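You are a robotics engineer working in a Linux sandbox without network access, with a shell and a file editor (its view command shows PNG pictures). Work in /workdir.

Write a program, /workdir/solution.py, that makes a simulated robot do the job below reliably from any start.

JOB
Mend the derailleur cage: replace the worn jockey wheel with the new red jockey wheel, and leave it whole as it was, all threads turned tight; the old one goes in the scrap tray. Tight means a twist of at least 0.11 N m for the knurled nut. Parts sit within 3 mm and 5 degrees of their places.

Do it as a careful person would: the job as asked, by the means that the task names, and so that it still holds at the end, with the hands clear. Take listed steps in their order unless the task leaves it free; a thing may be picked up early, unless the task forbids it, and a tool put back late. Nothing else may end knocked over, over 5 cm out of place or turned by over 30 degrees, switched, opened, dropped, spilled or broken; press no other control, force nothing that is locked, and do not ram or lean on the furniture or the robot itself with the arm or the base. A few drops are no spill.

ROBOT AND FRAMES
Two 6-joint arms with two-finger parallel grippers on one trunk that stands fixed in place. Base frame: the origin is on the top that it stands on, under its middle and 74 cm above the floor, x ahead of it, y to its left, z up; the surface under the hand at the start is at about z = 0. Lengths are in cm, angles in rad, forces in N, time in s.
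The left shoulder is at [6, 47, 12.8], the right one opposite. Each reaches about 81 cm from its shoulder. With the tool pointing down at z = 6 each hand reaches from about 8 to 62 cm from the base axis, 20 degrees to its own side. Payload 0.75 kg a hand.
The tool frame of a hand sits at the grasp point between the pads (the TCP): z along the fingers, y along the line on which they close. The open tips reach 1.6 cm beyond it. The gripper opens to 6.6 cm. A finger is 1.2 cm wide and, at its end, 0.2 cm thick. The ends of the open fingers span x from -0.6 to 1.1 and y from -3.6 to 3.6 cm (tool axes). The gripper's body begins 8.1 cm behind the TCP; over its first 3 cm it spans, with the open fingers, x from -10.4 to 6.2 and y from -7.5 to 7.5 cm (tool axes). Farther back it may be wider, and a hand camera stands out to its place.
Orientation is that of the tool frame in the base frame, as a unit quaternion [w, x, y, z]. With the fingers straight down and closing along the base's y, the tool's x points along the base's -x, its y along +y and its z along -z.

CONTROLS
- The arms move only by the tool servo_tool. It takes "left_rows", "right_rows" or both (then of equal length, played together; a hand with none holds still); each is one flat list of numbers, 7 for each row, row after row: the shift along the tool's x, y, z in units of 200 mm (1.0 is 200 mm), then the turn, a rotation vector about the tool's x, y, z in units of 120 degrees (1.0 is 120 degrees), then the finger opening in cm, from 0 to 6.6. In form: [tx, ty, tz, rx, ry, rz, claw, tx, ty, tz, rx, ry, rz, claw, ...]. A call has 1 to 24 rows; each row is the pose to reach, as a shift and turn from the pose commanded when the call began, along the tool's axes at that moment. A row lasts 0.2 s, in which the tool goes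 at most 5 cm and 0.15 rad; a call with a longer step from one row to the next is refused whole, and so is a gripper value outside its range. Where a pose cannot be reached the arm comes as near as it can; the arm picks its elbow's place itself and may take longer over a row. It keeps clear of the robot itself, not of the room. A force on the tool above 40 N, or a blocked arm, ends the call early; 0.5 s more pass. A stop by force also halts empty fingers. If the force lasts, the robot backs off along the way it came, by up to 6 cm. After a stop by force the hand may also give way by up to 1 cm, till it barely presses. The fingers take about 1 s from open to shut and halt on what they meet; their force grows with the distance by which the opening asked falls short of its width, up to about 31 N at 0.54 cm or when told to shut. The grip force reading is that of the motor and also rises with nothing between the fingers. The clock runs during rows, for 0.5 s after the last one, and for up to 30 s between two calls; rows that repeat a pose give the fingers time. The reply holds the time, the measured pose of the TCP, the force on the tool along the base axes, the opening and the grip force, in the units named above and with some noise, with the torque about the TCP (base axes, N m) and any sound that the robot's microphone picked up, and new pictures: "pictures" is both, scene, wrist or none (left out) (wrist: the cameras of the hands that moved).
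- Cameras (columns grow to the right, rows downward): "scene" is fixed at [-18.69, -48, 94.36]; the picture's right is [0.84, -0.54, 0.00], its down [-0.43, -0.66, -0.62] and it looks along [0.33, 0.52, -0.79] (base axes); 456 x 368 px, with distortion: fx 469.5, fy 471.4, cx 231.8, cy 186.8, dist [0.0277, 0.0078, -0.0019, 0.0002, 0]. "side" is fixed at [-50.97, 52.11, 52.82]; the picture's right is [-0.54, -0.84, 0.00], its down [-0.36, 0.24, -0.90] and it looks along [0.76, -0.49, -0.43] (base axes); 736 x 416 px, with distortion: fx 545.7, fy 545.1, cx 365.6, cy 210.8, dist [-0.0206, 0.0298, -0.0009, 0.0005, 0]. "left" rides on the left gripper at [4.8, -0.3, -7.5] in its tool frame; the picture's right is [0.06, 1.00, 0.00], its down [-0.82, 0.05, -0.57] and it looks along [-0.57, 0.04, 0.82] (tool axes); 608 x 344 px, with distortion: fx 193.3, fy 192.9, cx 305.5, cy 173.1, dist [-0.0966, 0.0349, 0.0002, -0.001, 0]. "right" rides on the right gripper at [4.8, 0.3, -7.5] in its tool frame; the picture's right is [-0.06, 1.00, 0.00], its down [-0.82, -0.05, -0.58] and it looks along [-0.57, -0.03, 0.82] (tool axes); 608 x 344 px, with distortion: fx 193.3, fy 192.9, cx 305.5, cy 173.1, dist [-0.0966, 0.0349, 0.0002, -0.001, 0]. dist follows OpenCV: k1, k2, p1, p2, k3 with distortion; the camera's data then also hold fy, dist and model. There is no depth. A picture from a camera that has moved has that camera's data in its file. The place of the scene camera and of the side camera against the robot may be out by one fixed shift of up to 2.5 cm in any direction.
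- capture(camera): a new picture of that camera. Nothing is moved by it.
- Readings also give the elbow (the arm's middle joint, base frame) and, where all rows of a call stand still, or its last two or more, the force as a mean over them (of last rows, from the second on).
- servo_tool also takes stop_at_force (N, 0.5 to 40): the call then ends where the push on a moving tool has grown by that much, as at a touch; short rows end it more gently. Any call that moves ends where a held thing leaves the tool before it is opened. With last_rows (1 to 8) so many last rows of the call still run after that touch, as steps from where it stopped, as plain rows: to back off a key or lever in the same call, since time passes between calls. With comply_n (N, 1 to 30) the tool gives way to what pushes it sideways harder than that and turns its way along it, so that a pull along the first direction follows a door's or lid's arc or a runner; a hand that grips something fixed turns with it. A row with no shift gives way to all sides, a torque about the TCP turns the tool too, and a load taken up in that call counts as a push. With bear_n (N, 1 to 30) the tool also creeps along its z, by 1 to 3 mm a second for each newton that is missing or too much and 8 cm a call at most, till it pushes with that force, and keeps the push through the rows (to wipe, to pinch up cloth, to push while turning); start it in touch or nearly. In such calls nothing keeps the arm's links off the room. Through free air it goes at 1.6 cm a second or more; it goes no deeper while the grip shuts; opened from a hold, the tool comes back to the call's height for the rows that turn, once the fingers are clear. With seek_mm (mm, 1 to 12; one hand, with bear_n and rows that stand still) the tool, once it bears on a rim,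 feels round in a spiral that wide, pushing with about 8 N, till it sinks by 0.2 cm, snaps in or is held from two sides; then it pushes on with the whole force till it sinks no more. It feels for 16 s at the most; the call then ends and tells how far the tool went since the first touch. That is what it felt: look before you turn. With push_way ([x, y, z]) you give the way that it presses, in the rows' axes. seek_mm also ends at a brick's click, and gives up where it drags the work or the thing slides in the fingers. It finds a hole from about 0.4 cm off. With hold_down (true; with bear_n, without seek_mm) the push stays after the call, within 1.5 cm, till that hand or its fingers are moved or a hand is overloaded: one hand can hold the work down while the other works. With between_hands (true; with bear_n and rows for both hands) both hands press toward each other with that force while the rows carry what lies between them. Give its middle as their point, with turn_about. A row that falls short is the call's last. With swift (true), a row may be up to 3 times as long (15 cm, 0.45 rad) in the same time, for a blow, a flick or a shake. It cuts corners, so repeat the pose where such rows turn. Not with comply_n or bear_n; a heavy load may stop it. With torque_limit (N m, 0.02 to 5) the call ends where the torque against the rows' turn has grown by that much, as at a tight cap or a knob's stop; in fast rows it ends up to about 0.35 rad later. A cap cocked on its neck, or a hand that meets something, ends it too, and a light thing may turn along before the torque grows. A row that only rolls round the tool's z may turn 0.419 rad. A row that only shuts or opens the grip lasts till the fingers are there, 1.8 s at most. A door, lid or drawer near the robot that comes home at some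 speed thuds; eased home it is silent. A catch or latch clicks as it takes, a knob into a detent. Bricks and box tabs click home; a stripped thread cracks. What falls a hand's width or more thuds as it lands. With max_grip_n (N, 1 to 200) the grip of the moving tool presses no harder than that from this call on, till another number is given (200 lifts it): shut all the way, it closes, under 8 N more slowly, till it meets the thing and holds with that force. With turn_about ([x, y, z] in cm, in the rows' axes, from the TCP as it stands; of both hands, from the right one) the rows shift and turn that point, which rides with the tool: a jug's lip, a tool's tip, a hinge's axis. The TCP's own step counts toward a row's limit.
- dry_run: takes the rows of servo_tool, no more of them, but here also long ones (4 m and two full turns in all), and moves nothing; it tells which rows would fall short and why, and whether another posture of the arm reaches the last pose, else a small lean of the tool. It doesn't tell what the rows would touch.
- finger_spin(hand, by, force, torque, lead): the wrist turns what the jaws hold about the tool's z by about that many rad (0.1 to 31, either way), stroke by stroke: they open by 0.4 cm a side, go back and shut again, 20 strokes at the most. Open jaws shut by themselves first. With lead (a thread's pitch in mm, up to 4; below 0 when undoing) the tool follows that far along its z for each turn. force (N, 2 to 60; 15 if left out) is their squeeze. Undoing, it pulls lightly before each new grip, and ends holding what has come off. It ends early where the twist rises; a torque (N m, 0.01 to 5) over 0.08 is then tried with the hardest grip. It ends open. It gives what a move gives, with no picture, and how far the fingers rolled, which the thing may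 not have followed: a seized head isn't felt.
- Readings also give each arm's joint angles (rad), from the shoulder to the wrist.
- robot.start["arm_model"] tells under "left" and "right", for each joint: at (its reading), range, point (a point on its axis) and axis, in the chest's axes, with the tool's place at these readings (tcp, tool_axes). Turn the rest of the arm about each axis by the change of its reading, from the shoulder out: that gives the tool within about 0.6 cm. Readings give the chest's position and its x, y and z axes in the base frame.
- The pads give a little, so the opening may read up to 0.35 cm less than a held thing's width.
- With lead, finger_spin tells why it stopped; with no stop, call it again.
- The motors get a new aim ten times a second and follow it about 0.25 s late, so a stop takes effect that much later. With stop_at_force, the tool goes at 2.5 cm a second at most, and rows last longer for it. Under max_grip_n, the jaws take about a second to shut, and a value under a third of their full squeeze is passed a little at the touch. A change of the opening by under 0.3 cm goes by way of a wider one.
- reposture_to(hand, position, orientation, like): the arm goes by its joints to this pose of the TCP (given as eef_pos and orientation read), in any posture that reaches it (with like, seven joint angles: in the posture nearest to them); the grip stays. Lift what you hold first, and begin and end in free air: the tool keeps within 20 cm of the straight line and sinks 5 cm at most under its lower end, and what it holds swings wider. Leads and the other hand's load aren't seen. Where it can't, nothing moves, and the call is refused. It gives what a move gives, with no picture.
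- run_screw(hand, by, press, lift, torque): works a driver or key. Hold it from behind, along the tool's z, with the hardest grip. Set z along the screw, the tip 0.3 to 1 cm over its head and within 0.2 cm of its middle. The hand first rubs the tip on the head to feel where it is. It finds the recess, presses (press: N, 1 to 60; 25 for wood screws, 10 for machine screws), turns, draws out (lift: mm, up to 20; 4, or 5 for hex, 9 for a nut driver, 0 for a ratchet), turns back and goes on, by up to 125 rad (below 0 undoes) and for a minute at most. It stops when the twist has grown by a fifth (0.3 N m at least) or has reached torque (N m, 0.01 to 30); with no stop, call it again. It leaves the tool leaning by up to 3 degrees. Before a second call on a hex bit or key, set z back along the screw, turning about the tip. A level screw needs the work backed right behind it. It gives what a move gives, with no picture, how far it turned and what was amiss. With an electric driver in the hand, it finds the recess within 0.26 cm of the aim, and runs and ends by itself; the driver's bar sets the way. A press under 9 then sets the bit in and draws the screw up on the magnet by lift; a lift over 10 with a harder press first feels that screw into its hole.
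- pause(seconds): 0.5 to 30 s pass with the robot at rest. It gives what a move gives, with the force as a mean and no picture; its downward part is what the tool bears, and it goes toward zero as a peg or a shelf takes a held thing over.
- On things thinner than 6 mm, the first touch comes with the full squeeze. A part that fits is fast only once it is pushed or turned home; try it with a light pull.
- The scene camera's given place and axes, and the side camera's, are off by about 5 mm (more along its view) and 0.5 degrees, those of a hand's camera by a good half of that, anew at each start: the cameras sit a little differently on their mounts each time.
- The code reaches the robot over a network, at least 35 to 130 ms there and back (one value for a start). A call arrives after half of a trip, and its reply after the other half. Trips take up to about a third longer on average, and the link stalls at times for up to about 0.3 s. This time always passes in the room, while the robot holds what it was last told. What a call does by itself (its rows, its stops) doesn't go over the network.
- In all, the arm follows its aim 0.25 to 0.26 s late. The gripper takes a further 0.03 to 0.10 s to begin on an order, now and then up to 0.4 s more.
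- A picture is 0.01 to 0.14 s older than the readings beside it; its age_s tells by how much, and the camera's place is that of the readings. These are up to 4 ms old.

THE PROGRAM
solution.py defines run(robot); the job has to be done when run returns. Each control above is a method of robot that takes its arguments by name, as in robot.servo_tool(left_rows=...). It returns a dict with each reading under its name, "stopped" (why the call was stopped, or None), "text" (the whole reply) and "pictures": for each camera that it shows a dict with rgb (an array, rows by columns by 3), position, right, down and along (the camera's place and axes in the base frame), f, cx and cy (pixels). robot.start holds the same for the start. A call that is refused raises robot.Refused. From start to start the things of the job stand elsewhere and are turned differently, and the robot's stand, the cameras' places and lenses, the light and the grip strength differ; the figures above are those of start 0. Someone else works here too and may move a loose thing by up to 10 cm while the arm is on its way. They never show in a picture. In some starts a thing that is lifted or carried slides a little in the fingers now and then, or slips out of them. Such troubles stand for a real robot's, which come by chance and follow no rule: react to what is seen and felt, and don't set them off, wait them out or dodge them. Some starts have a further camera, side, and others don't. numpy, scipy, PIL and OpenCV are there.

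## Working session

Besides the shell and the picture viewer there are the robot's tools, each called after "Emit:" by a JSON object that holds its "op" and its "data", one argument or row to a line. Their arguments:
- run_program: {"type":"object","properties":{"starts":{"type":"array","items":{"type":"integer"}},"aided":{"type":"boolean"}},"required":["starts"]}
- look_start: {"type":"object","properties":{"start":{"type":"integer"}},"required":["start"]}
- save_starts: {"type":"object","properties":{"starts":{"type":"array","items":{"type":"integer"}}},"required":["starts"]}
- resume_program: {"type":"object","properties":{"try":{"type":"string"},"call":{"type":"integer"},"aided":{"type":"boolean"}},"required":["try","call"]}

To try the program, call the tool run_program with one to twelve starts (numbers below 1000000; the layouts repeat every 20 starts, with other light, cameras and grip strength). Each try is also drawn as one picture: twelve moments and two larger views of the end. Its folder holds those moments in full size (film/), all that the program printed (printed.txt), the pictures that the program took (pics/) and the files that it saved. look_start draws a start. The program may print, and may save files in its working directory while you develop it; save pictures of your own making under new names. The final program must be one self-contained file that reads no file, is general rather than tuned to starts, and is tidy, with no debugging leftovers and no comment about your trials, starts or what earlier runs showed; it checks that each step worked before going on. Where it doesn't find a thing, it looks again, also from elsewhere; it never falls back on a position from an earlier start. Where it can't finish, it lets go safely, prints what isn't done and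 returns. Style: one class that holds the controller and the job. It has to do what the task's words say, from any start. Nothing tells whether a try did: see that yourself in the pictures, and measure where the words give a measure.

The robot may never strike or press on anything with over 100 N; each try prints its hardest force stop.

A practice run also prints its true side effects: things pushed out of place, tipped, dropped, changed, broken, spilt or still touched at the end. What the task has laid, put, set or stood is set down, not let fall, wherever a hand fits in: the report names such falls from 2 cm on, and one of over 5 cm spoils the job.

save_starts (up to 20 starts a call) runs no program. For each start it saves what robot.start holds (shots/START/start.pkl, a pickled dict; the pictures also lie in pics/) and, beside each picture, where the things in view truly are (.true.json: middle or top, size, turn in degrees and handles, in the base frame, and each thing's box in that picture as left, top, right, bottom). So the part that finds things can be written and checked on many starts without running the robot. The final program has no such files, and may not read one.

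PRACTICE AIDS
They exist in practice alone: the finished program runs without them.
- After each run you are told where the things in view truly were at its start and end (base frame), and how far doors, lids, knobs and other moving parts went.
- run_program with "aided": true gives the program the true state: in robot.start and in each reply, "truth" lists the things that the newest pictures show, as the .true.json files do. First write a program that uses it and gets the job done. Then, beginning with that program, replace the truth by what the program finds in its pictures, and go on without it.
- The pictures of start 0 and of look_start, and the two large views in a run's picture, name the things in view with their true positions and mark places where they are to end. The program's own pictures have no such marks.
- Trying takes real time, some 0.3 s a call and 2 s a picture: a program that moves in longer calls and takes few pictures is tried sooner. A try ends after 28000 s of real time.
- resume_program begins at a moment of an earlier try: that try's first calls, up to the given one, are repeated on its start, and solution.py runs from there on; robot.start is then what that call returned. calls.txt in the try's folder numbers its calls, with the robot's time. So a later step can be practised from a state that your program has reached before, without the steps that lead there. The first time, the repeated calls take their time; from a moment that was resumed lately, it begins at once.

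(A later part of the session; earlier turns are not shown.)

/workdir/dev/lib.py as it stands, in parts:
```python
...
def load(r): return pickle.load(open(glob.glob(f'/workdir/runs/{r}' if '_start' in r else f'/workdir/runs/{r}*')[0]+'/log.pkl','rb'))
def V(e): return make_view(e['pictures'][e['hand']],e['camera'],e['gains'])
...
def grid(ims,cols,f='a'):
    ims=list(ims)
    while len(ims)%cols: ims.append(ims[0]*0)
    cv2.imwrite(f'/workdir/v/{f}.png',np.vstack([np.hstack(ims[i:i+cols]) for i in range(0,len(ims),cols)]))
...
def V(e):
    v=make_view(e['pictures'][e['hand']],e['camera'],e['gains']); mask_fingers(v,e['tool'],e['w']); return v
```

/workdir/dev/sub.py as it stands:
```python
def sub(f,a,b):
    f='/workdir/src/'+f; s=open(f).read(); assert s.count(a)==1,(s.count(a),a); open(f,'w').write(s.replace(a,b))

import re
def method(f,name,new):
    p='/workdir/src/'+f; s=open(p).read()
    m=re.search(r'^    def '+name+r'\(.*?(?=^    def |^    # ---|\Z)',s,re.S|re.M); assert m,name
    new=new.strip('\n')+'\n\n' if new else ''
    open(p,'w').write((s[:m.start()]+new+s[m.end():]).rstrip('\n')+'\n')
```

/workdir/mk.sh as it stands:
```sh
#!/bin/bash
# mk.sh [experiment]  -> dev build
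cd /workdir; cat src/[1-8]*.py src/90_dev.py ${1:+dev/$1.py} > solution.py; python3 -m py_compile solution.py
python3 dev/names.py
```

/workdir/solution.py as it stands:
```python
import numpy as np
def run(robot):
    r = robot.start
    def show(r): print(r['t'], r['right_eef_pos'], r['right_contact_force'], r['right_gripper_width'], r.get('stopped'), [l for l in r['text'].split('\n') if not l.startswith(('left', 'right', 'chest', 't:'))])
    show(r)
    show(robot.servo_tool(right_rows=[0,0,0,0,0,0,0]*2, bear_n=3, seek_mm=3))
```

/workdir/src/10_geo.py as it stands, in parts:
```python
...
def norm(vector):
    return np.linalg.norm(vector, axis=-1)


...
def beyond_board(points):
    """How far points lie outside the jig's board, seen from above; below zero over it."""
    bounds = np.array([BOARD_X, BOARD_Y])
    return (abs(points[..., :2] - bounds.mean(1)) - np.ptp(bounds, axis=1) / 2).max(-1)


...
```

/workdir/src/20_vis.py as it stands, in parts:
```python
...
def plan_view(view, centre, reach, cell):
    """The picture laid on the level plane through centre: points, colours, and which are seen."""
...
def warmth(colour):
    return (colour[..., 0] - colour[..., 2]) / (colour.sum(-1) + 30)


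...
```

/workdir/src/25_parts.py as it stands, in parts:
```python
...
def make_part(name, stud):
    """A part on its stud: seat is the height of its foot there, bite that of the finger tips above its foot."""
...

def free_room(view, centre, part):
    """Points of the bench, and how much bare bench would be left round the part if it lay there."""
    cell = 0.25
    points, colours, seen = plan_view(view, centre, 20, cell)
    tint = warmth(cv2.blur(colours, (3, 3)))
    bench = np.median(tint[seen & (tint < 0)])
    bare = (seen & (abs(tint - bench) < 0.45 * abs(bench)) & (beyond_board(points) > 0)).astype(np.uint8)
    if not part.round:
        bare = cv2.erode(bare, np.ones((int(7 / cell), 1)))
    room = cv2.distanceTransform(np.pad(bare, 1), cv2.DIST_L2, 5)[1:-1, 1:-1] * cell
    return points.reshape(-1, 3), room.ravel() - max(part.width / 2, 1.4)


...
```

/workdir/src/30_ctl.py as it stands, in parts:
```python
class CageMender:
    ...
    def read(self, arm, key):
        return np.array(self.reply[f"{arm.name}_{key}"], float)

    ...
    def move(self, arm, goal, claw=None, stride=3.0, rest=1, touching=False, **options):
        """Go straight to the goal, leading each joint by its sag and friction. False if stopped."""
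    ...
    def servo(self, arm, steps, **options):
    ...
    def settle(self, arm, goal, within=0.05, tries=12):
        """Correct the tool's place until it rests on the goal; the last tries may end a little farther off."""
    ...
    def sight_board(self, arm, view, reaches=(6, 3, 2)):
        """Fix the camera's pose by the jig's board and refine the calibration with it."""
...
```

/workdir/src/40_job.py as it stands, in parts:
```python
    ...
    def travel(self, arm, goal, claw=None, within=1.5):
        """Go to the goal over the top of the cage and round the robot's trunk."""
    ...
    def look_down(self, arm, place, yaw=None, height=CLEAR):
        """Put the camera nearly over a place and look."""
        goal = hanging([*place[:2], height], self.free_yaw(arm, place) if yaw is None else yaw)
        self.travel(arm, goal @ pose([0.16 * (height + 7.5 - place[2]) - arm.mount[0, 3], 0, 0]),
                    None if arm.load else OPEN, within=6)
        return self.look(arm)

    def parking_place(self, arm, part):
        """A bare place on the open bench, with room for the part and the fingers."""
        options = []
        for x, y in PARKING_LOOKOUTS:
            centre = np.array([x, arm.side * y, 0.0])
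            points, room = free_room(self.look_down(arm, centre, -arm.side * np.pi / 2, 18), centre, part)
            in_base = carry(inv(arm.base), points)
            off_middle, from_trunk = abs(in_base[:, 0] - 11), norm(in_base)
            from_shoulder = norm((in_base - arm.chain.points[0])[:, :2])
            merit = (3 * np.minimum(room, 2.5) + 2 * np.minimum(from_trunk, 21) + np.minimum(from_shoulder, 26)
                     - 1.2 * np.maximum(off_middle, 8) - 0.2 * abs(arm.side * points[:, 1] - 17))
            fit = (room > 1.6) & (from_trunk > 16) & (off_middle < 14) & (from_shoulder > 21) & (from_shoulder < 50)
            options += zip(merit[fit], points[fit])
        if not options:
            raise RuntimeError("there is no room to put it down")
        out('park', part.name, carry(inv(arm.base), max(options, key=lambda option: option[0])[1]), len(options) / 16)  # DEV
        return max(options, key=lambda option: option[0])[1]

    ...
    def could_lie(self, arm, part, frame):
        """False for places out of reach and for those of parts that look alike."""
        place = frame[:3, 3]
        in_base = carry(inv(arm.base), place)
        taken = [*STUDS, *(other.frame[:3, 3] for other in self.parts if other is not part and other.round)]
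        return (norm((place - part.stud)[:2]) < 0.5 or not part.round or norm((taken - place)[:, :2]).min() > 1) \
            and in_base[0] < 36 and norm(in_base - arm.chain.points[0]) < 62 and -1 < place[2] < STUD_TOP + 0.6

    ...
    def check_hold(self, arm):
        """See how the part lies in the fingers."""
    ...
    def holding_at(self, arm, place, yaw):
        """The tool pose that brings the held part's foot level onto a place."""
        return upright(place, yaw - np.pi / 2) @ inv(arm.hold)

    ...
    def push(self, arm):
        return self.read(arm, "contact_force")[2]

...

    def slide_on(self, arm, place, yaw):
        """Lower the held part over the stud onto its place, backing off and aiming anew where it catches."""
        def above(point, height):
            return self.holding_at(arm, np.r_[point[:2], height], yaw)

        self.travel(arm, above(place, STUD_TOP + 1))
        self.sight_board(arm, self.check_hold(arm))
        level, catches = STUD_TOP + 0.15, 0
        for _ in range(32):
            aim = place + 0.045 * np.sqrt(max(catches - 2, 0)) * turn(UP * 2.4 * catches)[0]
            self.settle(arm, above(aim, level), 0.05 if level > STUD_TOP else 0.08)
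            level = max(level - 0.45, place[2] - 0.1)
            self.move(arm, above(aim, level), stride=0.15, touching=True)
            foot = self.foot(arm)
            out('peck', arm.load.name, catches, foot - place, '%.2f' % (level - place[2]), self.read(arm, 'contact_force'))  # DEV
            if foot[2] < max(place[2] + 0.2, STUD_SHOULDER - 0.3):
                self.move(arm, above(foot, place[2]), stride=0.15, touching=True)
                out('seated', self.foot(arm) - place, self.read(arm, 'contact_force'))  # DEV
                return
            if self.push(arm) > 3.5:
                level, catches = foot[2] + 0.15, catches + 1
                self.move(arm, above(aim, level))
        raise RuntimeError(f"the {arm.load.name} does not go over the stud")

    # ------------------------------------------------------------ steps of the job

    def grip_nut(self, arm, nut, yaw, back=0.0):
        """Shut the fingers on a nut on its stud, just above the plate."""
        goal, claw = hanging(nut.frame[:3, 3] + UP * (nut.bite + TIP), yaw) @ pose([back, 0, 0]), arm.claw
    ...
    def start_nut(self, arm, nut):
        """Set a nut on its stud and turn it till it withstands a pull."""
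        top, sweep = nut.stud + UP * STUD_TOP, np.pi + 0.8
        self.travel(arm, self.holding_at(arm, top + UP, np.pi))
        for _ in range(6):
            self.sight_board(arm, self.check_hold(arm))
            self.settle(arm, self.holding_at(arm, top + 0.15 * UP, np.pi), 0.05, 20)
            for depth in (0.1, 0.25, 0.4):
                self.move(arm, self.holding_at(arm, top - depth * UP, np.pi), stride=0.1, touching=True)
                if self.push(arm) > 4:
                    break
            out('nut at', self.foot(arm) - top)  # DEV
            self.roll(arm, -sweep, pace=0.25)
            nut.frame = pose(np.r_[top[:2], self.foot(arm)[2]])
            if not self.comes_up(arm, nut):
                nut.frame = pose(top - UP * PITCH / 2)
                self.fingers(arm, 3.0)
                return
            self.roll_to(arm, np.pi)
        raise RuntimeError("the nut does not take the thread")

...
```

Emit:
{"op": "resume_program", "data": {
  "try": "053_start5109",
  "call": 815
}}

```text
start 5109: the program ran to its end; ended at 1013 s after 1 calls; force stops 0; side effects: cage wheel is still touched; picture: runs/055_start5109/film.png
truly, at the start (base frame, cm): red jockey wheel middle [12.0, 4.2, 5.4], turned -90.0 degrees; bearing seal middle [12.0, 4.2, 6.0], turned -90.0 degrees; red jockey wheel middle [20.0, -17.6, 2.2], turned -96.0 degrees; bearing seal middle [12.0, -4.2, 6.0], turned -90.0 degrees; cage plate middle [12.0, 0.0, 7.3], turned -90.0 degrees; knurled nut middle [12.0, 4.2, 7.7], turned -90.0 degrees; knurled nut middle [12.0, -4.2, 7.7], turned -90.0 degrees; worn jockey wheel middle [12.0, -4.2, 5.4], turned -90.0 degrees; scrap tray top [12.0, 28.0, 0.4], turned -90.0 degrees; oil can middle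 [49.8, 43.1, 9.3], turned -104.0 degrees; leaflet middle [43.4, -11.2, 13.3], turned -82.0 degrees; wheel rest middle [20.0, -17.6, 0.9], turned -96.0 degrees; scrap tray middle [12.0, 28.0, 1.5], turned -90.0 degrees
truly, at the end (base frame, cm): red jockey wheel middle [12.0, 4.2, 5.4], turned -90.0 degrees; bearing seal middle [12.0, 4.2, 6.0], turned -90.0 degrees; dust cover middle [12.0, 4.2, 6.4], turned -90.0 degrees; red jockey wheel middle [12.0, -4.2, 6.3], turned -126.0 degrees; bearing seal middle [19.2, -26.1, 0.2], turned -31.0 degrees; dust cover middle [12.1, -22.0, 0.2], turned -15.0 degrees; cage plate middle [2.4, -21.6, 0.7], turned -90.0 degrees; knurled nut middle [7.6, -19.5, 0.6], turned -103.0 degrees; knurled nut middle [12.0, -17.1, 0.6], turned -116.0 degrees; worn jockey wheel middle [12.2, 28.2, 0.8], turned -91.0 degrees; scrap tray top [12.0, 28.0, 0.4], turned -90.0 degrees; wheel rest middle [20.0, -17.6, 0.9], turned -96.0 degrees; scrap tray middle [12.0, 28.0, 1.5], turned -90.0 degrees; leaflet middle [43.4, -11.2, 13.3], turned -82.0 degrees; oil can middle [49.8, 43.1, 9.3], turned -104.0 degrees
1008.7 [11.51, -3.77, 8.6] [0.2, 0.1, 6.5] 5.32 None []
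1012.7 [11.59, -3.91, 7.73] [-0.5, -0.6, 1.0] 5.32 stopped in row 2 (right hand): it sank and bears again, or is held from two sides; the commanded pose is now the measured one ['the right tool went since the first touch: [0.07, -0.14, -0.86]', 'stopped in row 2 (right hand): it sank and bears again, or is held from two sides; the commanded pose is now the measured one']
```

Emit:
{"op": "resume_program", "data": {
  "try": "053_start4306",
  "call": 636
}}

```text
start 4306: the program ran to its end; ended at 838 s after 1 calls; force stops 0; side effects: cage seal is still touched; picture: runs/056_start4306/film.png
truly, at the start (base frame, cm): red jockey wheel middle [12.0, 4.2, 5.4], turned -90.0 degrees; bearing seal middle [12.0, 4.2, 6.0], turned -90.0 degrees; red jockey wheel middle [1.7, -15.5, 2.2], turned -55.0 degrees; bearing seal middle [12.0, -4.2, 6.0], turned -90.0 degrees; cage plate middle [12.0, 0.0, 7.3], turned -90.0 degrees; knurled nut middle [12.0, 4.2, 7.7], turned -90.0 degrees; knurled nut middle [12.0, -4.2, 7.7], turned -90.0 degrees; worn jockey wheel middle [12.0, -4.2, 5.4], turned -90.0 degrees; scrap tray top [12.0, 28.0, 0.4], turned -90.0 degrees; leaflet middle [39.4, -5.9, 13.3], turned -100.0 degrees; oil can middle [49.8, 43.0, 9.3], turned -104.0 degrees; wheel rest middle [1.7, -15.5, 0.9], turned -55.0 degrees; scrap tray middle [12.0, 28.0, 1.5], turned -90.0 degrees
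truly, at the end (base frame, cm): red jockey wheel middle [12.0, 4.2, 5.4], turned -90.0 degrees; bearing seal middle [12.0, 4.2, 6.0], turned -90.0 degrees; dust cover middle [12.0, 4.2, 6.4], turned -90.0 degrees; red jockey wheel middle [12.0, -4.2, 5.4], turned -130.0 degrees; bearing seal middle [12.0, -4.2, 6.0], turned -90.0 degrees; dust cover middle [9.1, -20.8, 0.2], turned -15.0 degrees; cage plate middle [18.8, -25.0, 0.7], turned -89.0 degrees; knurled nut middle [17.2, -17.0, 0.6], turned -118.0 degrees; knurled nut middle [12.0, -17.1, 0.6], turned -108.0 degrees; worn jockey wheel middle [12.4, 28.2, 0.8], turned -90.0 degrees; scrap tray top [12.0, 28.0, 0.4], turned -90.0 degrees; wheel rest middle [1.7, -15.5, 0.9], turned -55.0 degrees; scrap tray middle [12.0, 28.0, 1.5], turned -90.0 degrees; leaflet middle [39.4, -5.9, 13.3], turned -100.0 degrees; oil can middle [49.8, 43.0, 9.3], turned -104.0 degrees
831.6 [12.84, -4.66, 8.38] [-0.5, 0.6, 5.3] 2.55 None []
837.6 [12.8, -4.81, 7.48] [-0.9, -0.1, 2.7] 2.55 stopped in row 2 (right hand): it sank and bears again, or is held from two sides; the commanded pose is now the measured one ['the right tool went since the first touch: [-0.06, -0.14, -0.88]', 'stopped in row 2 (right hand): it sank and bears again, or is held from two sides; the commanded pose is now the measured one']
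```

```bash
cd /workdir && grep -nE "^park|MISHAP" runs/053_start4514/out.txt | head -20; grep -B12 "^park bearing" runs/053_start4514/out.txt | grep PIC
```

```text
66:park nut [ 12.79 -16.84  -0.19] 488.3125
251:park nut [ 18.06 -16.82  -0.17] 394.4375
418:park cage plate [ 19.11 -24.56  -0.18] 38.4375
452:park dust cover [ 19.06 -11.8   -0.09] 143.8125
490:park bearing seal [ 19.09 -11.55  -0.07] 124.75
633:MISHAP put the bearing seal on the bearing seal was not found
667:MISHAP put the bearing seal on the bearing seal was not found
701:MISHAP put the bearing seal on the bearing seal was not found
735:MISHAP put the bearing seal on the bearing seal was not found
769:MISHAP put the bearing seal on the bearing seal was not found
803:MISHAP put the bearing seal on the bearing seal was not found
475 PIC t/put_aside/parking_place/look_down/look
478 PIC t/put_aside/parking_place/look_down/look
481 PIC t/put_aside/parking_place/look_down/look
```

```bash
cd /workdir && cat > /tmp/e.py <<'E'
exec(open('/workdir/dev/sub.py').read())
method('40_job.py','slide_on','''
    def slide_on(self, arm, place, yaw):
        """Lower the held part over the stud onto its place; where it catches, aim anew and then feel for the way."""
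        def above(point, height):
            return self.holding_at(arm, np.r_[point[:2], height], yaw)

        self.travel(arm, above(place, STUD_TOP + 1))
        self.sight_board(arm, self.check_hold(arm))
        through = STUD_SHOULDER - 0.27 if arm.load.round else STUD_TOP - 0.6
        level, catches = STUD_TOP + 0.15, 0
        for _ in range(16):
            self.settle(arm, above(place, level), 0.05 if level > STUD_TOP else 0.08)
            level = max(level - 0.45, place[2] - 0.1)
            self.move(arm, above(place, level), stride=0.15, touching=True)
            out('peck', arm.load.name, catches, self.foot(arm) - place, '%.2f' % (level - place[2]), self.read(arm, 'contact_force'))  # DEV
            caught = self.push(arm) > 3.5 and self.foot(arm)[2] > through
            if caught and catches:
                self.servo(arm, np.zeros((2, 6)), bear_n=3, seek_mm=3)
            foot = self.foot(arm)
            if foot[2] < through:
                self.move(arm, above(foot, max(place[2], level - 1.5 * arm.load.round - 0.3)), stride=0.15, touching=True)
                out('seated', self.foot(arm) - place, self.read(arm, 'contact_force'))  # DEV
                return
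            if caught:
                level, catches = foot[2] + 0.15, catches + 1
                self.move(arm, above(place, level))
        raise RuntimeError(f"the {arm.load.name} does not go over the stud")
'''.replace("max(place[2], level - 1.5 * arm.load.round - 0.3)","place[2]"))
sub('40_job.py',"top + 0.15 * UP, np.pi), 0.05, 20)","top + 0.2 * UP, np.pi), 0.05, 20)")
E
python3 /tmp/e.py; grep -nE "stopped|force" runs/053_start5109/out.txt | grep -v torque_limit | grep -v "stop_at_force': 1[48]} *$" | head; 
cat > /tmp/a.py <<'E'
exec(open('/workdir/dev/lib.py').read())
L=load('053_start4514'); ims=[]
def mask(view,centre):
    cell=.25
    points, colours, seen = plan_view(view, centre, 20, cell)
    smooth=cv2.blur(colours, (3, 3))
    tint = warmth(smooth)
    bench = np.median(tint[seen & (tint < 0)])
    shade = smooth.mean(-1)
    even = abs(np.log((shade+10)/(cv2.medianBlur(np.clip(shade,0,255).astype(np.uint8),21)+10.)))<0.2
    bare = (seen & (abs(tint - bench) < 0.45 * abs(bench)) & (beyond_board(points) > 0))
    return colours,bare,even
for i,c in zip((475,478,481),PARKING_LOOKOUTS):
    C,b,e=mask(V(L[i]),np.array([c[0],-c[1],0.]))
    im=np.clip(C[...,::-1]*1.3,0,255).astype('u1'); m=np.dstack([b*255,e*255,b*255]).astype('u1')
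    ims+=[cv2.resize(x,None,fx=2,fy=2,interpolation=0) for x in (im,m)]
grid(ims[::2]+ims[1::2],3)
E
python3 /tmp/a.py
```

```text
1367:1229 attempt/screw_on/start_nut/settle/move r 1485.4 [-0.02 -4.22 10.  ] tilt [-0.2 -0.1] yaw 180 F [-0.6  1.6  0.9] Mz -0.04 w 1.79 g 26.0  stops so far: 1, the hardest at 40 N stopped in row 2 (right hand): the force on the tool passed its limit at 40 N (the readings are from after the
1497:1355 attempt/screw_on/wrench r 1687.4 [-0.48 -5.55  8.95] tilt [-0.3 -1.9] yaw 60 F [-0.3 -0.3  1.3] Mz -0.01 w 0.77 g 0.2  stops so far: 1, the hardest at 40 N stopped in row 2 (right hand): the held thing left the tool; the commanded pose is now the measured one
1541:1395 ring_in_reach/locate/examine/travel/move r 1734.8 [ -4.27 -19.74   5.12] tilt [ 0.2 -0.3] yaw 91 F [-0.9  0.7  1.7] Mz -0.01 w 3.89 g 0.0 {'stop_at_force': 18} stops so far: 1, the hardest at 40 N
1543:1397 tempt/screw_on/take_off/grip/travel/move r 1736.7 [ -4.37 -19.71   3.16] tilt [-0.1 -0.6] yaw 90 F [-0.3  1.1  1.7] Mz 0.01 w 3.2 g 0.1 {'stop_at_force': 18} stops so far: 1, the hardest at 40 N
```

View /workdir/v/a.png

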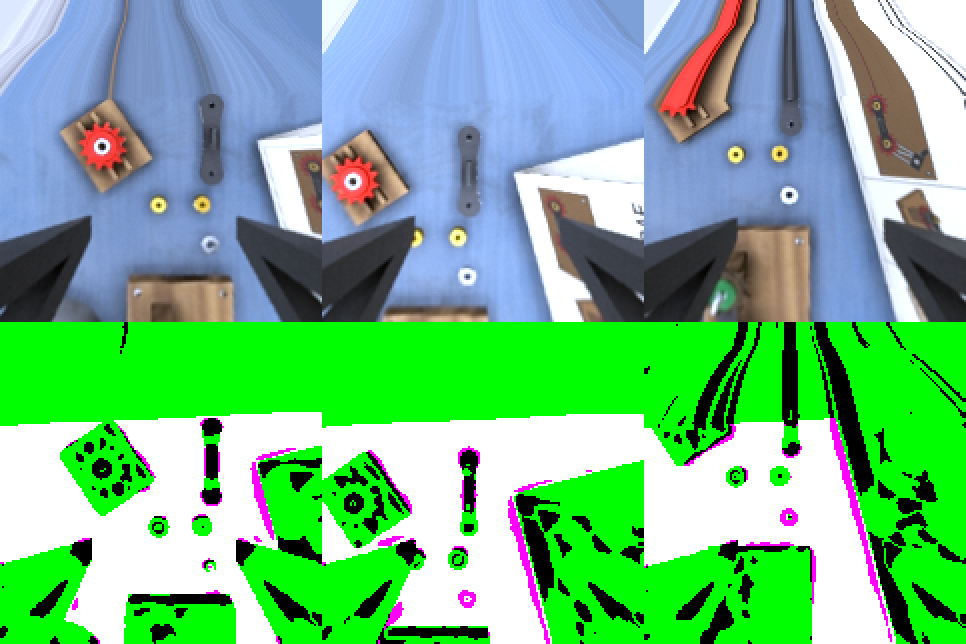

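```bash
cd /workdir && sed -n 1355,1372p runs/053_start5109/out.txt | cut -c1-170; sed -n 1472,1520p runs/053_start5109/out.txt | cut -c1-190; grep -l "wrench.*held thing left" runs/05[23]*/out.txt runs/046*/out.txt
```

```text
1219 tempt/screw_on/take_off/grip/settle/move r 1471.7 [ -0.11 -17.16   2.05] tilt [0.1 0. ] yaw 75 F [-0.7 -0.8 -1.7] Mz 0.01 w 3.2 g 0.0 
1220 attempt/screw_on/take_off/grip/fingers r 1472.8 [ -0.14 -17.1    2.2 ] tilt [-0.   0.3] yaw 75 F [ 0.3 -0.5 -0.4] Mz 0.02 w 1.79 g 26.0 
1221 attempt/screw_on/take_off/lift/move r 1474.4 [ -0.12 -17.21   2.99] tilt [-0.1  0.1] yaw 75 F [ 0.1 -0.7 -2.3] Mz -0.02 w 1.79 g 26.4 
1222 attempt/screw_on/take_off/lift/move r 1476.5 [ -0.05 -17.23   6.22] tilt [ 0.1 -0. ] yaw 75 F [ 0.1  0.7 -2.5] Mz 0.02 w 1.79 g 26.5 
1223 PIC ttempt/screw_on/take_off/check_hold/look
hold nut [ 0.   -0.03  0.    0.    0.   -0.  ] 12 0.92 0.46 ('true', array([-0.12, -0.03, -0.06]), 0)
1224 attempt/screw_on/start_nut/travel/move r 1478.2 [ -0.06 -17.23  11.42] tilt [0.2 0.1] yaw 75 F [ 0.  -0.4 -1.2] Mz 0.01 w 1.79 g 25.5 
1225 attempt/screw_on/start_nut/travel/move r 1482.2 [-0.09 -4.18 11.51] tilt [-0.3  0.1] yaw 180 F [-1.1 -4.1 -0.4] Mz -0.03 w 1.79 g 25.6 
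1226 attempt/screw_on/start_nut/travel/move r 1483.4 [-0.11 -4.3  10.81] tilt [-0.3 -0.6] yaw -180 F [-0.3 -0.1  0.1] Mz -0.01 w 1.79 g 26.2 
1227 PIC tempt/screw_on/start_nut/check_hold/look
hold nut [-0.08 -0.05 -0.   -0.   -0.    0.  ] 12 0.86 0.50 ('true', array([-0.06, -0.03,  0.03]), 0)
1228 attempt/screw_on/start_nut/settle/move r 1484.5 [-0.07 -4.   10.1 ] tilt [-0.3  0.2] yaw -180 F [0.7 0.2 0.8] Mz 0.07 w 1.79 g 25.9 
1229 attempt/screw_on/start_nut/settle/move r 1485.4 [-0.02 -4.22 10.  ] tilt [-0.2 -0.1] yaw 180 F [-0.6  1.6  0.9] Mz -0.04 w 1.79 g 26.0  stops so far: 1, the hardest 
1230 attempt/screw_on/start_nut/move r 1486.8 [-0.06 -4.19  9.89] tilt [-0.2 -0.1] yaw -180 F [ 0.6 -0.2  8.7] Mz -0.07 w 1.79 g 25.6  stops so far: 1, the hardest at 40 
nut at [0.01 0.01 0.02]
1231 attempt/screw_on/start_nut/roll r 1490.5 [-0.02 -4.22  9.79] tilt [-0.2 -0.1] yaw -44 F [-0.8 -0.6  9.4] Mz 0.08 w 1.79 g 26.3  stops so far: 1, the hardest at 40 N
1232 attempt/screw_on/start_nut/comes_up/move r 1491.5 [-0.01 -4.23  9.8 ] tilt [-0.3 -0.2] yaw -45 F [  0.8   0.6 -10.4] Mz 0.0 w 1.79 g 25.7  stops so far: 1, the harde
1233 attempt/screw_on/start_nut/comes_up/move r 1492.5 [-0.01 -4.22  9.8 ] tilt [-0.3 -0.2] yaw -45 F [ 0.6 -1.3 -5.4] Mz -0.06 w 1.79 g 25.8  stops so far: 1, the hardes
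1332 PIC attempt/screw_on/look
wrenched 0 [('knurled nut', [7.6, -19.5, 0.6], -103.0, 0), ('knurled nut', [12.0, -4.2, 7.6], -66.0, 0)]
1333 attempt/screw_on/wrench/roll_to/roll r 1660.0 [ 0.02 -4.5   9.71] tilt [-0.  -0.4] yaw 91 F [-0.5 -3.6 -0.9] Mz -0.05 w 3.03 g 0.0  stops so far: 1, the hardest at 40 N
1334 attempt/screw_on/wrench/fingers r 1661.2 [ 0.02 -4.49  9.72] tilt [-0.  -0.4] yaw 91 F [-0.1 -2.4 -0.5] Mz -0.04 w 4.52 g 0.0  stops so far: 1, the hardest at 40 N
1335 attempt/screw_on/wrench/grip_nut/move r 1662.4 [ 0.03 -4.73  9.15] tilt [ 0. -0.] yaw 91 F [0.9 4.6 0.7] Mz 0.0 w 4.52 g 0.1  stops so far: 1, the hardest at 40 N
1336 mpt/screw_on/wrench/grip_nut/settle/move r 1663.3 [ 0.04 -4.78  9.11] tilt [ 0. -0.] yaw 91 F [0.7 4.3 0.3] Mz 0.0 w 4.52 g 0.1  stops so far: 1, the hardest at 40 N
1337 attempt/screw_on/wrench/grip_nut/fingers r 1664.7 [-0.02 -4.82  9.06] tilt [-0.1  0.3] yaw 91 F [ 0.8  4.2 -0.1] Mz 0.02 w 1.65 g 25.6  stops so far: 1, the hardest at 40 N
1338 attempt/screw_on/wrench r 1665.7 [-0.03 -4.82  9.06] tilt [-0.  -0.1] yaw 91 F [ 0.1 -4.1 -5.5] Mz 0.13 w 1.63 g 25.4  stops so far: 1, the hardest at 40 N
1339 attempt/screw_on/wrench/roll r 1668.7 [-0.49 -5.11  9.09] tilt [-0.4 -1.4] yaw 63 F [ -1.9 -10.7   1.4] Mz 0.08 w 1.21 g 26.1 {'torque_limit': 0.16} stops so far: 1, the hardest at 40 N
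1340 attempt/screw_on/wrench r 1669.7 [-0.5  -5.13  9.08] tilt [-0.2 -0.3] yaw 62 F [-1.8 -0.3  2.2] Mz 0.03 w 1.21 g 26.0  stops so far: 1, the hardest at 40 N
1341 attempt/screw_on/wrench/fingers r 1671.0 [-0.38 -4.85  9.08] tilt [0.  0.5] yaw 63 F [-0.4  3.  -0.4] Mz 0.03 w 4.51 g 0.2  stops so far: 1, the hardest at 40 N
1342 attempt/screw_on/wrench/move r 1672.8 [ 0.07 -4.34  9.89] tilt [-0.  -0.1] yaw 91 F [-1.1 -3.5 -0.5] Mz -0.03 w 4.51 g 0.1  stops so far: 1, the hardest at 40 N
1343 attempt/screw_on/wrench/fingers r 1674.0 [ 0.08 -4.34  9.91] tilt [ 0.1 -0. ] yaw 91 F [-0.6 -4.3 -0.7] Mz -0.05 w 2.99 g 0.1  stops so far: 1, the hardest at 40 N
1344 PIC attempt/screw_on/look
wrenched 0 [('knurled nut', [7.6, -19.5, 0.6], -103.0, 0), ('knurled nut', [12.0, -4.2, 7.6], -66.0, 0)]
1345 attempt/screw_on/wrench/roll_to/roll r 1674.8 [ 0.09 -4.33  9.92] tilt [ 0.1 -0. ] yaw 91 F [-1.2 -3.2 -0.4] Mz -0.03 w 2.99 g 0.1  stops so far: 1, the hardest at 40 N
1346 attempt/screw_on/wrench/fingers r 1676.0 [ 0.1  -4.3   9.93] tilt [ 0.1 -0. ] yaw 91 F [-1.1 -3.9 -0.7] Mz 0.01 w 4.51 g 0.0  stops so far: 1, the hardest at 40 N
1347 attempt/screw_on/wrench/grip_nut/move r 1677.1 [ 0.05 -4.68  9.1 ] tilt [ 0.1 -0.3] yaw 91 F [ 0.4  4.  -0.4] Mz 0.06 w 4.51 g 0.0  stops so far: 1, the hardest at 40 N
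1348 mpt/screw_on/wrench/grip_nut/settle/move r 1678.1 [ 0.03 -4.78  8.95] tilt [ 0. -0.] yaw 91 F [0.8 4.3 0.2] Mz 0.03 w 4.51 g 0.0  stops so far: 1, the hardest at 40 N
1349 mpt/screw_on/wrench/grip_nut/settle/move r 1679.1 [-0.04 -4.8   9.08] tilt [-0.3  0.1] yaw 90 F [ 0.5  1.5 -2. ] Mz 0.0 w 4.51 g 0.1  stops so far: 1, the hardest at 40 N
1350 mpt/screw_on/wrench/grip_nut/settle/move r 1680.1 [ 0.03 -4.8   9.11] tilt [ 0. -0.] yaw 91 F [ 0.1 -2.5 -1.3] Mz -0.07 w 4.51 g 0.0  stops so far: 1, the hardest at 40 N
1351 attempt/screw_on/wrench/grip_nut/fingers r 1681.4 [-0.02 -4.84  9.16] tilt [-0.1 -0.2] yaw 91 F [-0.2 -2.3  0. ] Mz -0.07 w 1.62 g 21.5  stops so far: 1, the hardest at 40 N
1352 attempt/screw_on/wrench r 1682.4 [-0.01 -4.83  9.17] tilt [-0.1 -1.3] yaw 91 F [ -0.9 -11.4   0.1] Mz 0.06 w 1.62 g 20.6  stops so far: 1, the hardest at 40 N
1353 attempt/screw_on/wrench/roll r 1684.4 [-0.24 -5.07  9.19] tilt [-0.1 -2.1] yaw 77 F [ 0.1 -2.   3.2] Mz -0.06 w 1.33 g 26.1 {'torque_limit': 0.16} stops so far: 1, the hardest at 40 N s
1354 attempt/screw_on/wrench/roll r 1686.1 [-0.6  -5.17  9.19] tilt [-0.6 -2.3] yaw 60 F [-1.  -3.2  4.5] Mz 0.05 w 0.9 g 8.1  stops so far: 1, the hardest at 40 N
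1355 attempt/screw_on/wrench r 1687.4 [-0.48 -5.55  8.95] tilt [-0.3 -1.9] yaw 60 F [-0.3 -0.3  1.3] Mz -0.01 w 0.77 g 0.2  stops so far: 1, the hardest at 40 N stopped in row 2 (right hand)
1356 attempt/screw_on/wrench/fingers r 1688.9 [-0.47 -5.51  8.95] tilt [-0.3 -1.7] yaw 60 F [0.2 1.2 0. ] Mz 0.04 w 4.45 g 0.0  stops so far: 1, the hardest at 40 N
1357 attempt/screw_on/wrench/move r 1690.7 [-0.1  -4.28  9.62] tilt [ 0.1 -0.5] yaw 91 F [-1.  -3.6 -1.7] Mz -0.01 w 4.45 g 0.1  stops so far: 1, the hardest at 40 N
1358 attempt/screw_on/wrench/fingers r 1691.9 [-0.09 -4.23  9.58] tilt [ 0.1 -0.5] yaw 91 F [-0.5 -3.6 -0.7] Mz -0.05 w 2.96 g 0.0  stops so far: 1, the hardest at 40 N
1359 PIC attempt/screw_on/look
wrenched 1 [('knurled nut', [7.6, -19.5, 0.6], -103.0, 0), ('knurled nut', [12.0, -4.2, 7.6], -66.0, 0)]
1360 attempt/screw_on/wrench/roll_to/roll r 1692.7 [-0.07 -4.23  9.61] tilt [ 0.1 -0.5] yaw 91 F [-1.  -1.8  0.1] Mz -0.03 w 2.96 g 0.0  stops so far: 1, the hardest at 40 N
1361 attempt/screw_on/wrench/fingers r 1693.8 [-0.06 -4.22  9.62] tilt [ 0.1 -0.5] yaw 91 F [-0.9 -2.1 -0.6] Mz -0.01 w 4.45 g 0.1  stops so far: 1, the hardest at 40 N
1362 attempt/screw_on/wrench/grip_nut/move r 1695.0 [-0.09 -4.66  9.03] tilt [ 0.1 -0.1] yaw 91 F [-0.1  3.3 -0.8] Mz -0.04 w 4.45 g 0.0  stops so far: 1, the hardest at 40 N
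1363 mpt/screw_on/wrench/grip_nut/settle/move r 1696.0 [ 0.04 -4.79  9.05] tilt [-0.2 -0.1] yaw 91 F [-0.5  3.2  0.2] Mz -0.02 w 4.45 g 0.1  stops so far: 1, the hardest at 40 N
1364 attempt/screw_on/wrench/grip_nut/fingers r 1697.3 [-0.01 -4.84  8.99] tilt [-0.5 -0.1] yaw 91 F [ 0.5  5.2 -0.1] Mz -0.06 w 1.63 g 24.2  stops so far: 1, the hardest at 40 N
1365 attempt/screw_on/wrench r 1698.3 [-0.02 -4.84  8.99] tilt [-0.3 -0.4] yaw 91 F [-0.3 -3.1 -1.3] Mz 0.02 w 1.63 g 23.8  stops so far: 1, the hardest at 40 N
1366 attempt/screw_on/wrench/roll r 1701.4 [-0.47 -5.11  9.02] tilt [-0.6 -1.5] yaw 62 F [ -2.1 -10.3   0.2] Mz 0.04 w 1.17 g 16.6 {'torque_limit': 0.16} stops so far: 1, the hardest at 40 N
1367 attempt/screw_on/wrench r 1702.3 [-0.47 -5.13  9.01] tilt [-0.5 -0.6] yaw 62 F [-2.1  0.1  2.3] Mz 0.02 w 1.17 g 15.6  stops so far: 1, the hardest at 40 N
1368 attempt/screw_on/wrench/fingers r 1703.7 [-0.4  -4.89  9.02] tilt [-0.2  0.2] yaw 62 F [ 0.2  4.1 -0.6] Mz 0.0 w 4.49 g 0.0  stops so far: 1, the hardest at 40 N
1369 attempt/screw_on/wrench/move r 1705.5 [ 0.03 -4.37  9.78] tilt [-0.  -0.3] yaw 91 F [ 0.4 -4.  -1.3] Mz -0.04 w 4.49 g 0.1  stops so far: 1, the hardest at 40 N
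1370 attempt/screw_on/wrench/fingers r 1706.6 [ 0.08 -4.3   9.83] tilt [-0.  -0.3] yaw 91 F [-0.5 -1.4  0. ] Mz -0.02 w 2.98 g 0.1  stops so far: 1, the hardest at 40 N
1371 PIC attempt/screw_on/look
wrenched 1 [('knurled nut', [7.6, -19.5, 0.6], -103.0, 0), ('knurled nut', [12.0, -4.2, 7.6], -66.0, 0)]
1372 attempt/screw_on/wrench/roll_to/roll r 1707.5 [ 0.09 -4.29  9.84] tilt [-0.1 -0.2] yaw 91 F [-0.5 -3.8  0.1] Mz -0.07 w 2.98 g 0.2  stops so far: 1, the hardest at 40 N
1373 attempt/screw_on/wrench/fingers r 1708.6 [ 0.11 -4.27  9.83] tilt [-0.1 -0.2] yaw 91 F [ 0.  -3.6  0.3] Mz -0.04 w 4.49 g 0.1  stops so far: 1, the hardest at 40 N
1374 attempt/screw_on/wrench/grip_nut/move r 1709.8 [ 0.12 -4.75  9.11] tilt [ 0.1 -0.3] yaw 91 F [1.6 3.9 0.1] Mz 0.0 w 4.49 g 0.0  stops so far: 1, the hardest at 40 N
1375 mpt/screw_on/wrench/grip_nut/settle/move r 1710.7 [ 0.11 -4.75  9.05] tilt [0.2 0.2] yaw 91 F [ 1.1  4.1 -0.4] Mz 0.04 w 4.49 g 0.0  stops so far: 1, the hardest at 40 N
1376 mpt/screw_on/wrench/grip_nut/settle/move r 1711.7 [-0.01 -4.87  9.06] tilt [-0.1 -0.2] yaw 91 F [ 0.5 -1.5 -1.1] Mz 0.03 w 4.49 g 0.1  stops so far: 1, the hardest at 40 N
runs/052_start2100/out.txt
runs/052_start2201/out.txt
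runs/052_start2302/out.txt
runs/052_start2807/out.txt
runs/052_start3009/out.txt
runs/052_start3110/out.txt
runs/052_start3211/out.txt
runs/052_start3312/out.txt
runs/052_start3413/out.txt
runs/052_start3716/out.txt
runs/053_start4003/out.txt
runs/053_start4205/out.txt
runs/053_start4306/out.txt
runs/053_start4408/out.txt
runs/053_start4717/out.txt
runs/053_start4818/out.txt
runs/053_start4919/out.txt
runs/053_start5007/out.txt
runs/053_start5109/out.txt
runs/046_start17/out.txt
runs/046_start18/out.txt
runs/046_start19/out.txt
runs/046_start423/out.txt
runs/046_start524/out.txt
runs/046_start625/out.txt
runs/046_start726/out.txt
runs/046_start827/out.txt
```

```bash
cd /workdir && grep -n "seek_mm\|0.2 \* UP" src/40_job.py && cat > /tmp/e.py <<'E'
exec(open('/workdir/dev/sub.py').read())
sub('25_parts.py','''def free_room(view, centre, part):
    """Points of the bench, and how much bare bench would be left round the part if it lay there."""
    cell = 0.25
    points, colours, seen = plan_view(view, centre, 20, cell)
    tint = warmth(cv2.blur(colours, (3, 3)))
    bench = np.median(tint[seen & (tint < 0)])
    bare = (seen & (abs(tint - bench) < 0.45 * abs(bench)) & (beyond_board(points) > 0)).astype(np.uint8)
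''','''def free_room(view, centre, part, others):
    """Points of the bench, and how much bare bench would be left round the part if it lay there."""
    cell = 0.25
    points, colours, seen = plan_view(view, centre, 20, cell)
    colours = cv2.blur(colours, (3, 3))
    tint, shade = warmth(colours), np.clip(colours.mean(-1) + 10, 0, 255)
    bench = np.median(tint[seen & (tint < 0)])
    even = abs(np.log(shade / cv2.medianBlur(shade.astype(np.uint8), 21))) < 0.2
    bare = (seen & even & (abs(tint - bench) < 0.45 * abs(bench)) & (beyond_board(points) > 0)).astype(np.uint8)
    for other in others:
        bare[norm(points[..., :2] - other.frame[:2, 3]) < other.width / 2] = 0
''')
sub('40_job.py','''        options = []
        for x, y in PARKING_LOOKOUTS:''','''        options, others = [], [other for other in self.parts if other is not part]
        for x, y in PARKING_LOOKOUTS:''')
sub('40_job.py','''-arm.side * np.pi / 2, 18), centre, part)''','''-arm.side * np.pi / 2, 18), centre, part, others)''')
sub('40_job.py','''        taken = [*STUDS, *(other.frame[:3, 3] for other in self.parts if other is not part and other.round)]
''','''        taken = [*STUDS, *(other.frame[:3, 3] for other in self.parts
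                           if other is not part and other.round and part.name in (other.name, "dust cover"))]
''')
E
python3 /tmp/e.py
cat > /tmp/a.py <<'E'
exec(open('/workdir/dev/lib.py').read())
# how much room the stricter mask leaves, over all logged parking views
for d in sorted(glob.glob('/workdir/runs/05[23]_start*')):
    try: L=pickle.load(open(d+'/log.pkl','rb'))
    except Exception: continue
    P=[e for e in L if e.get('pictures') and 'put_aside/parking_place' in e['tag']]; res=[]
    for k in range(0,len(P)-2,3):
        part=make_part('cage plate' if k==6 else 'bearing seal',STUDS[0]); n=0
        for e,c in zip(P[k:k+3],PARKING_LOOKOUTS):
            pts,room=free_room(V(e),np.array([c[0],-c[1],0.]),part,[])
            b=pts+[12,0,0]; sh=norm((b-[6,-47,0])[:,:2])
            n+=((room>1.6)&(norm(b)>16)&(abs(b[:,0]-11)<14)&(sh>21)&(sh<50)).sum()
        res.append(int(n/16))
    print(d[-13:],res,[int(float(l.split()[-1])) for l in open(d+'/out.txt') if l.startswith('park')])
E
python3 /tmp/a.py
```

```text
306:                self.servo(arm, np.zeros((2, 6)), bear_n=3, seek_mm=3)
476:            self.settle(arm, self.holding_at(arm, top + 0.2 * UP, np.pi), 0.05, 20)
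052_start2100 [455, 371, 94, 159, 144] [476, 387, 97, 176, 163]
052_start2201 [357, 294, 54, 158, 160] [418, 349, 105, 174, 175]
052_start2302 [497, 404, 112, 211, 164, 167, 121] [520, 427, 128, 232, 185, 184, 184]
052_start2807 [301, 273, 48, 217, 195] [207, 144, 21, 94, 72]
052_start3009 [376, 312, 21, 153, 124] [388, 321, 25, 165, 134]
052_start3110 [395, 308, 68, 134, 83, 85] [429, 345, 90, 165, 118, 118]
052_start3211 [512, 433, 116, 253, 187, 188] [566, 482, 167, 303, 237, 237]
052_start3312 [427, 346, 99, 142, 89] [435, 352, 101, 144, 89]
052_start3413 [525, 453, 140, 156, 146, 147, 149] [517, 440, 152, 177, 147, 148, 148]
052_start3716 [284, 256, 18, 163, 118] [319, 289, 45, 169, 113]
053_start4003 [380, 307, 107, 126, 82] [381, 303, 98, 119, 84]
053_start4104 [554, 435, 88, 228, 199, 200, 185] [589, 471, 118, 265, 233, 232, 219]
053_start4205 [632, 528, 93, 321, 297] [461, 362, 86, 149, 121]
053_start4306 [606, 515, 85, 246, 201] [652, 559, 111, 287, 241]
053_start4408 [514, 411, 65, 153, 131] [542, 439, 74, 180, 154]
053_start4514 [416, 325, 19, 99, 62] [488, 394, 38, 143, 124]
053_start4717 [352, 293, 36, 113, 87] [386, 329, 53, 139, 114]
053_start4818 [538, 406, 76, 194, 166] [551, 422, 80, 205, 175]
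053_start4919 [317, 249, 25, 112, 60] [378, 305, 49, 155, 95]
053_start5007 [282, 240, 26, 182, 142] [191, 121, 18, 71, 55]
053_start5109 [377, 304, 21, 156, 126] [387, 314, 24, 169, 138, 10, 10]
```

```bash
cd /workdir && cat > /tmp/e.py <<'E'
exec(open('/workdir/dev/sub.py').read())
sub('40_job.py','''        taken = [*STUDS, *(other.frame[:3, 3] for other in self.parts
                           if other is not part and other.round and part.name in (other.name, "dust cover"))]
''','''        taken = [*STUDS, *(other.frame[:3, 3] for other in self.parts if other is not part and other.round
                           and part.name in (other.name, "dust cover", "worn wheel"))]
''')
sub('40_job.py','''                     - 1.2 * np.maximum(off_middle, 8) - 0.2 * abs(arm.side * points[:, 1] - 17))
            fit = (room > 1.6) &''','''                     - 1.2 * np.maximum(off_middle, 8) - 0.2 * abs(arm.side * points[:, 1] - 17) - 30 * (room < 1.6))
            fit = (room > 0.8) &''')
E
python3 /tmp/e.py && ./mk.sh
```

```text
UNUSED resumed
```

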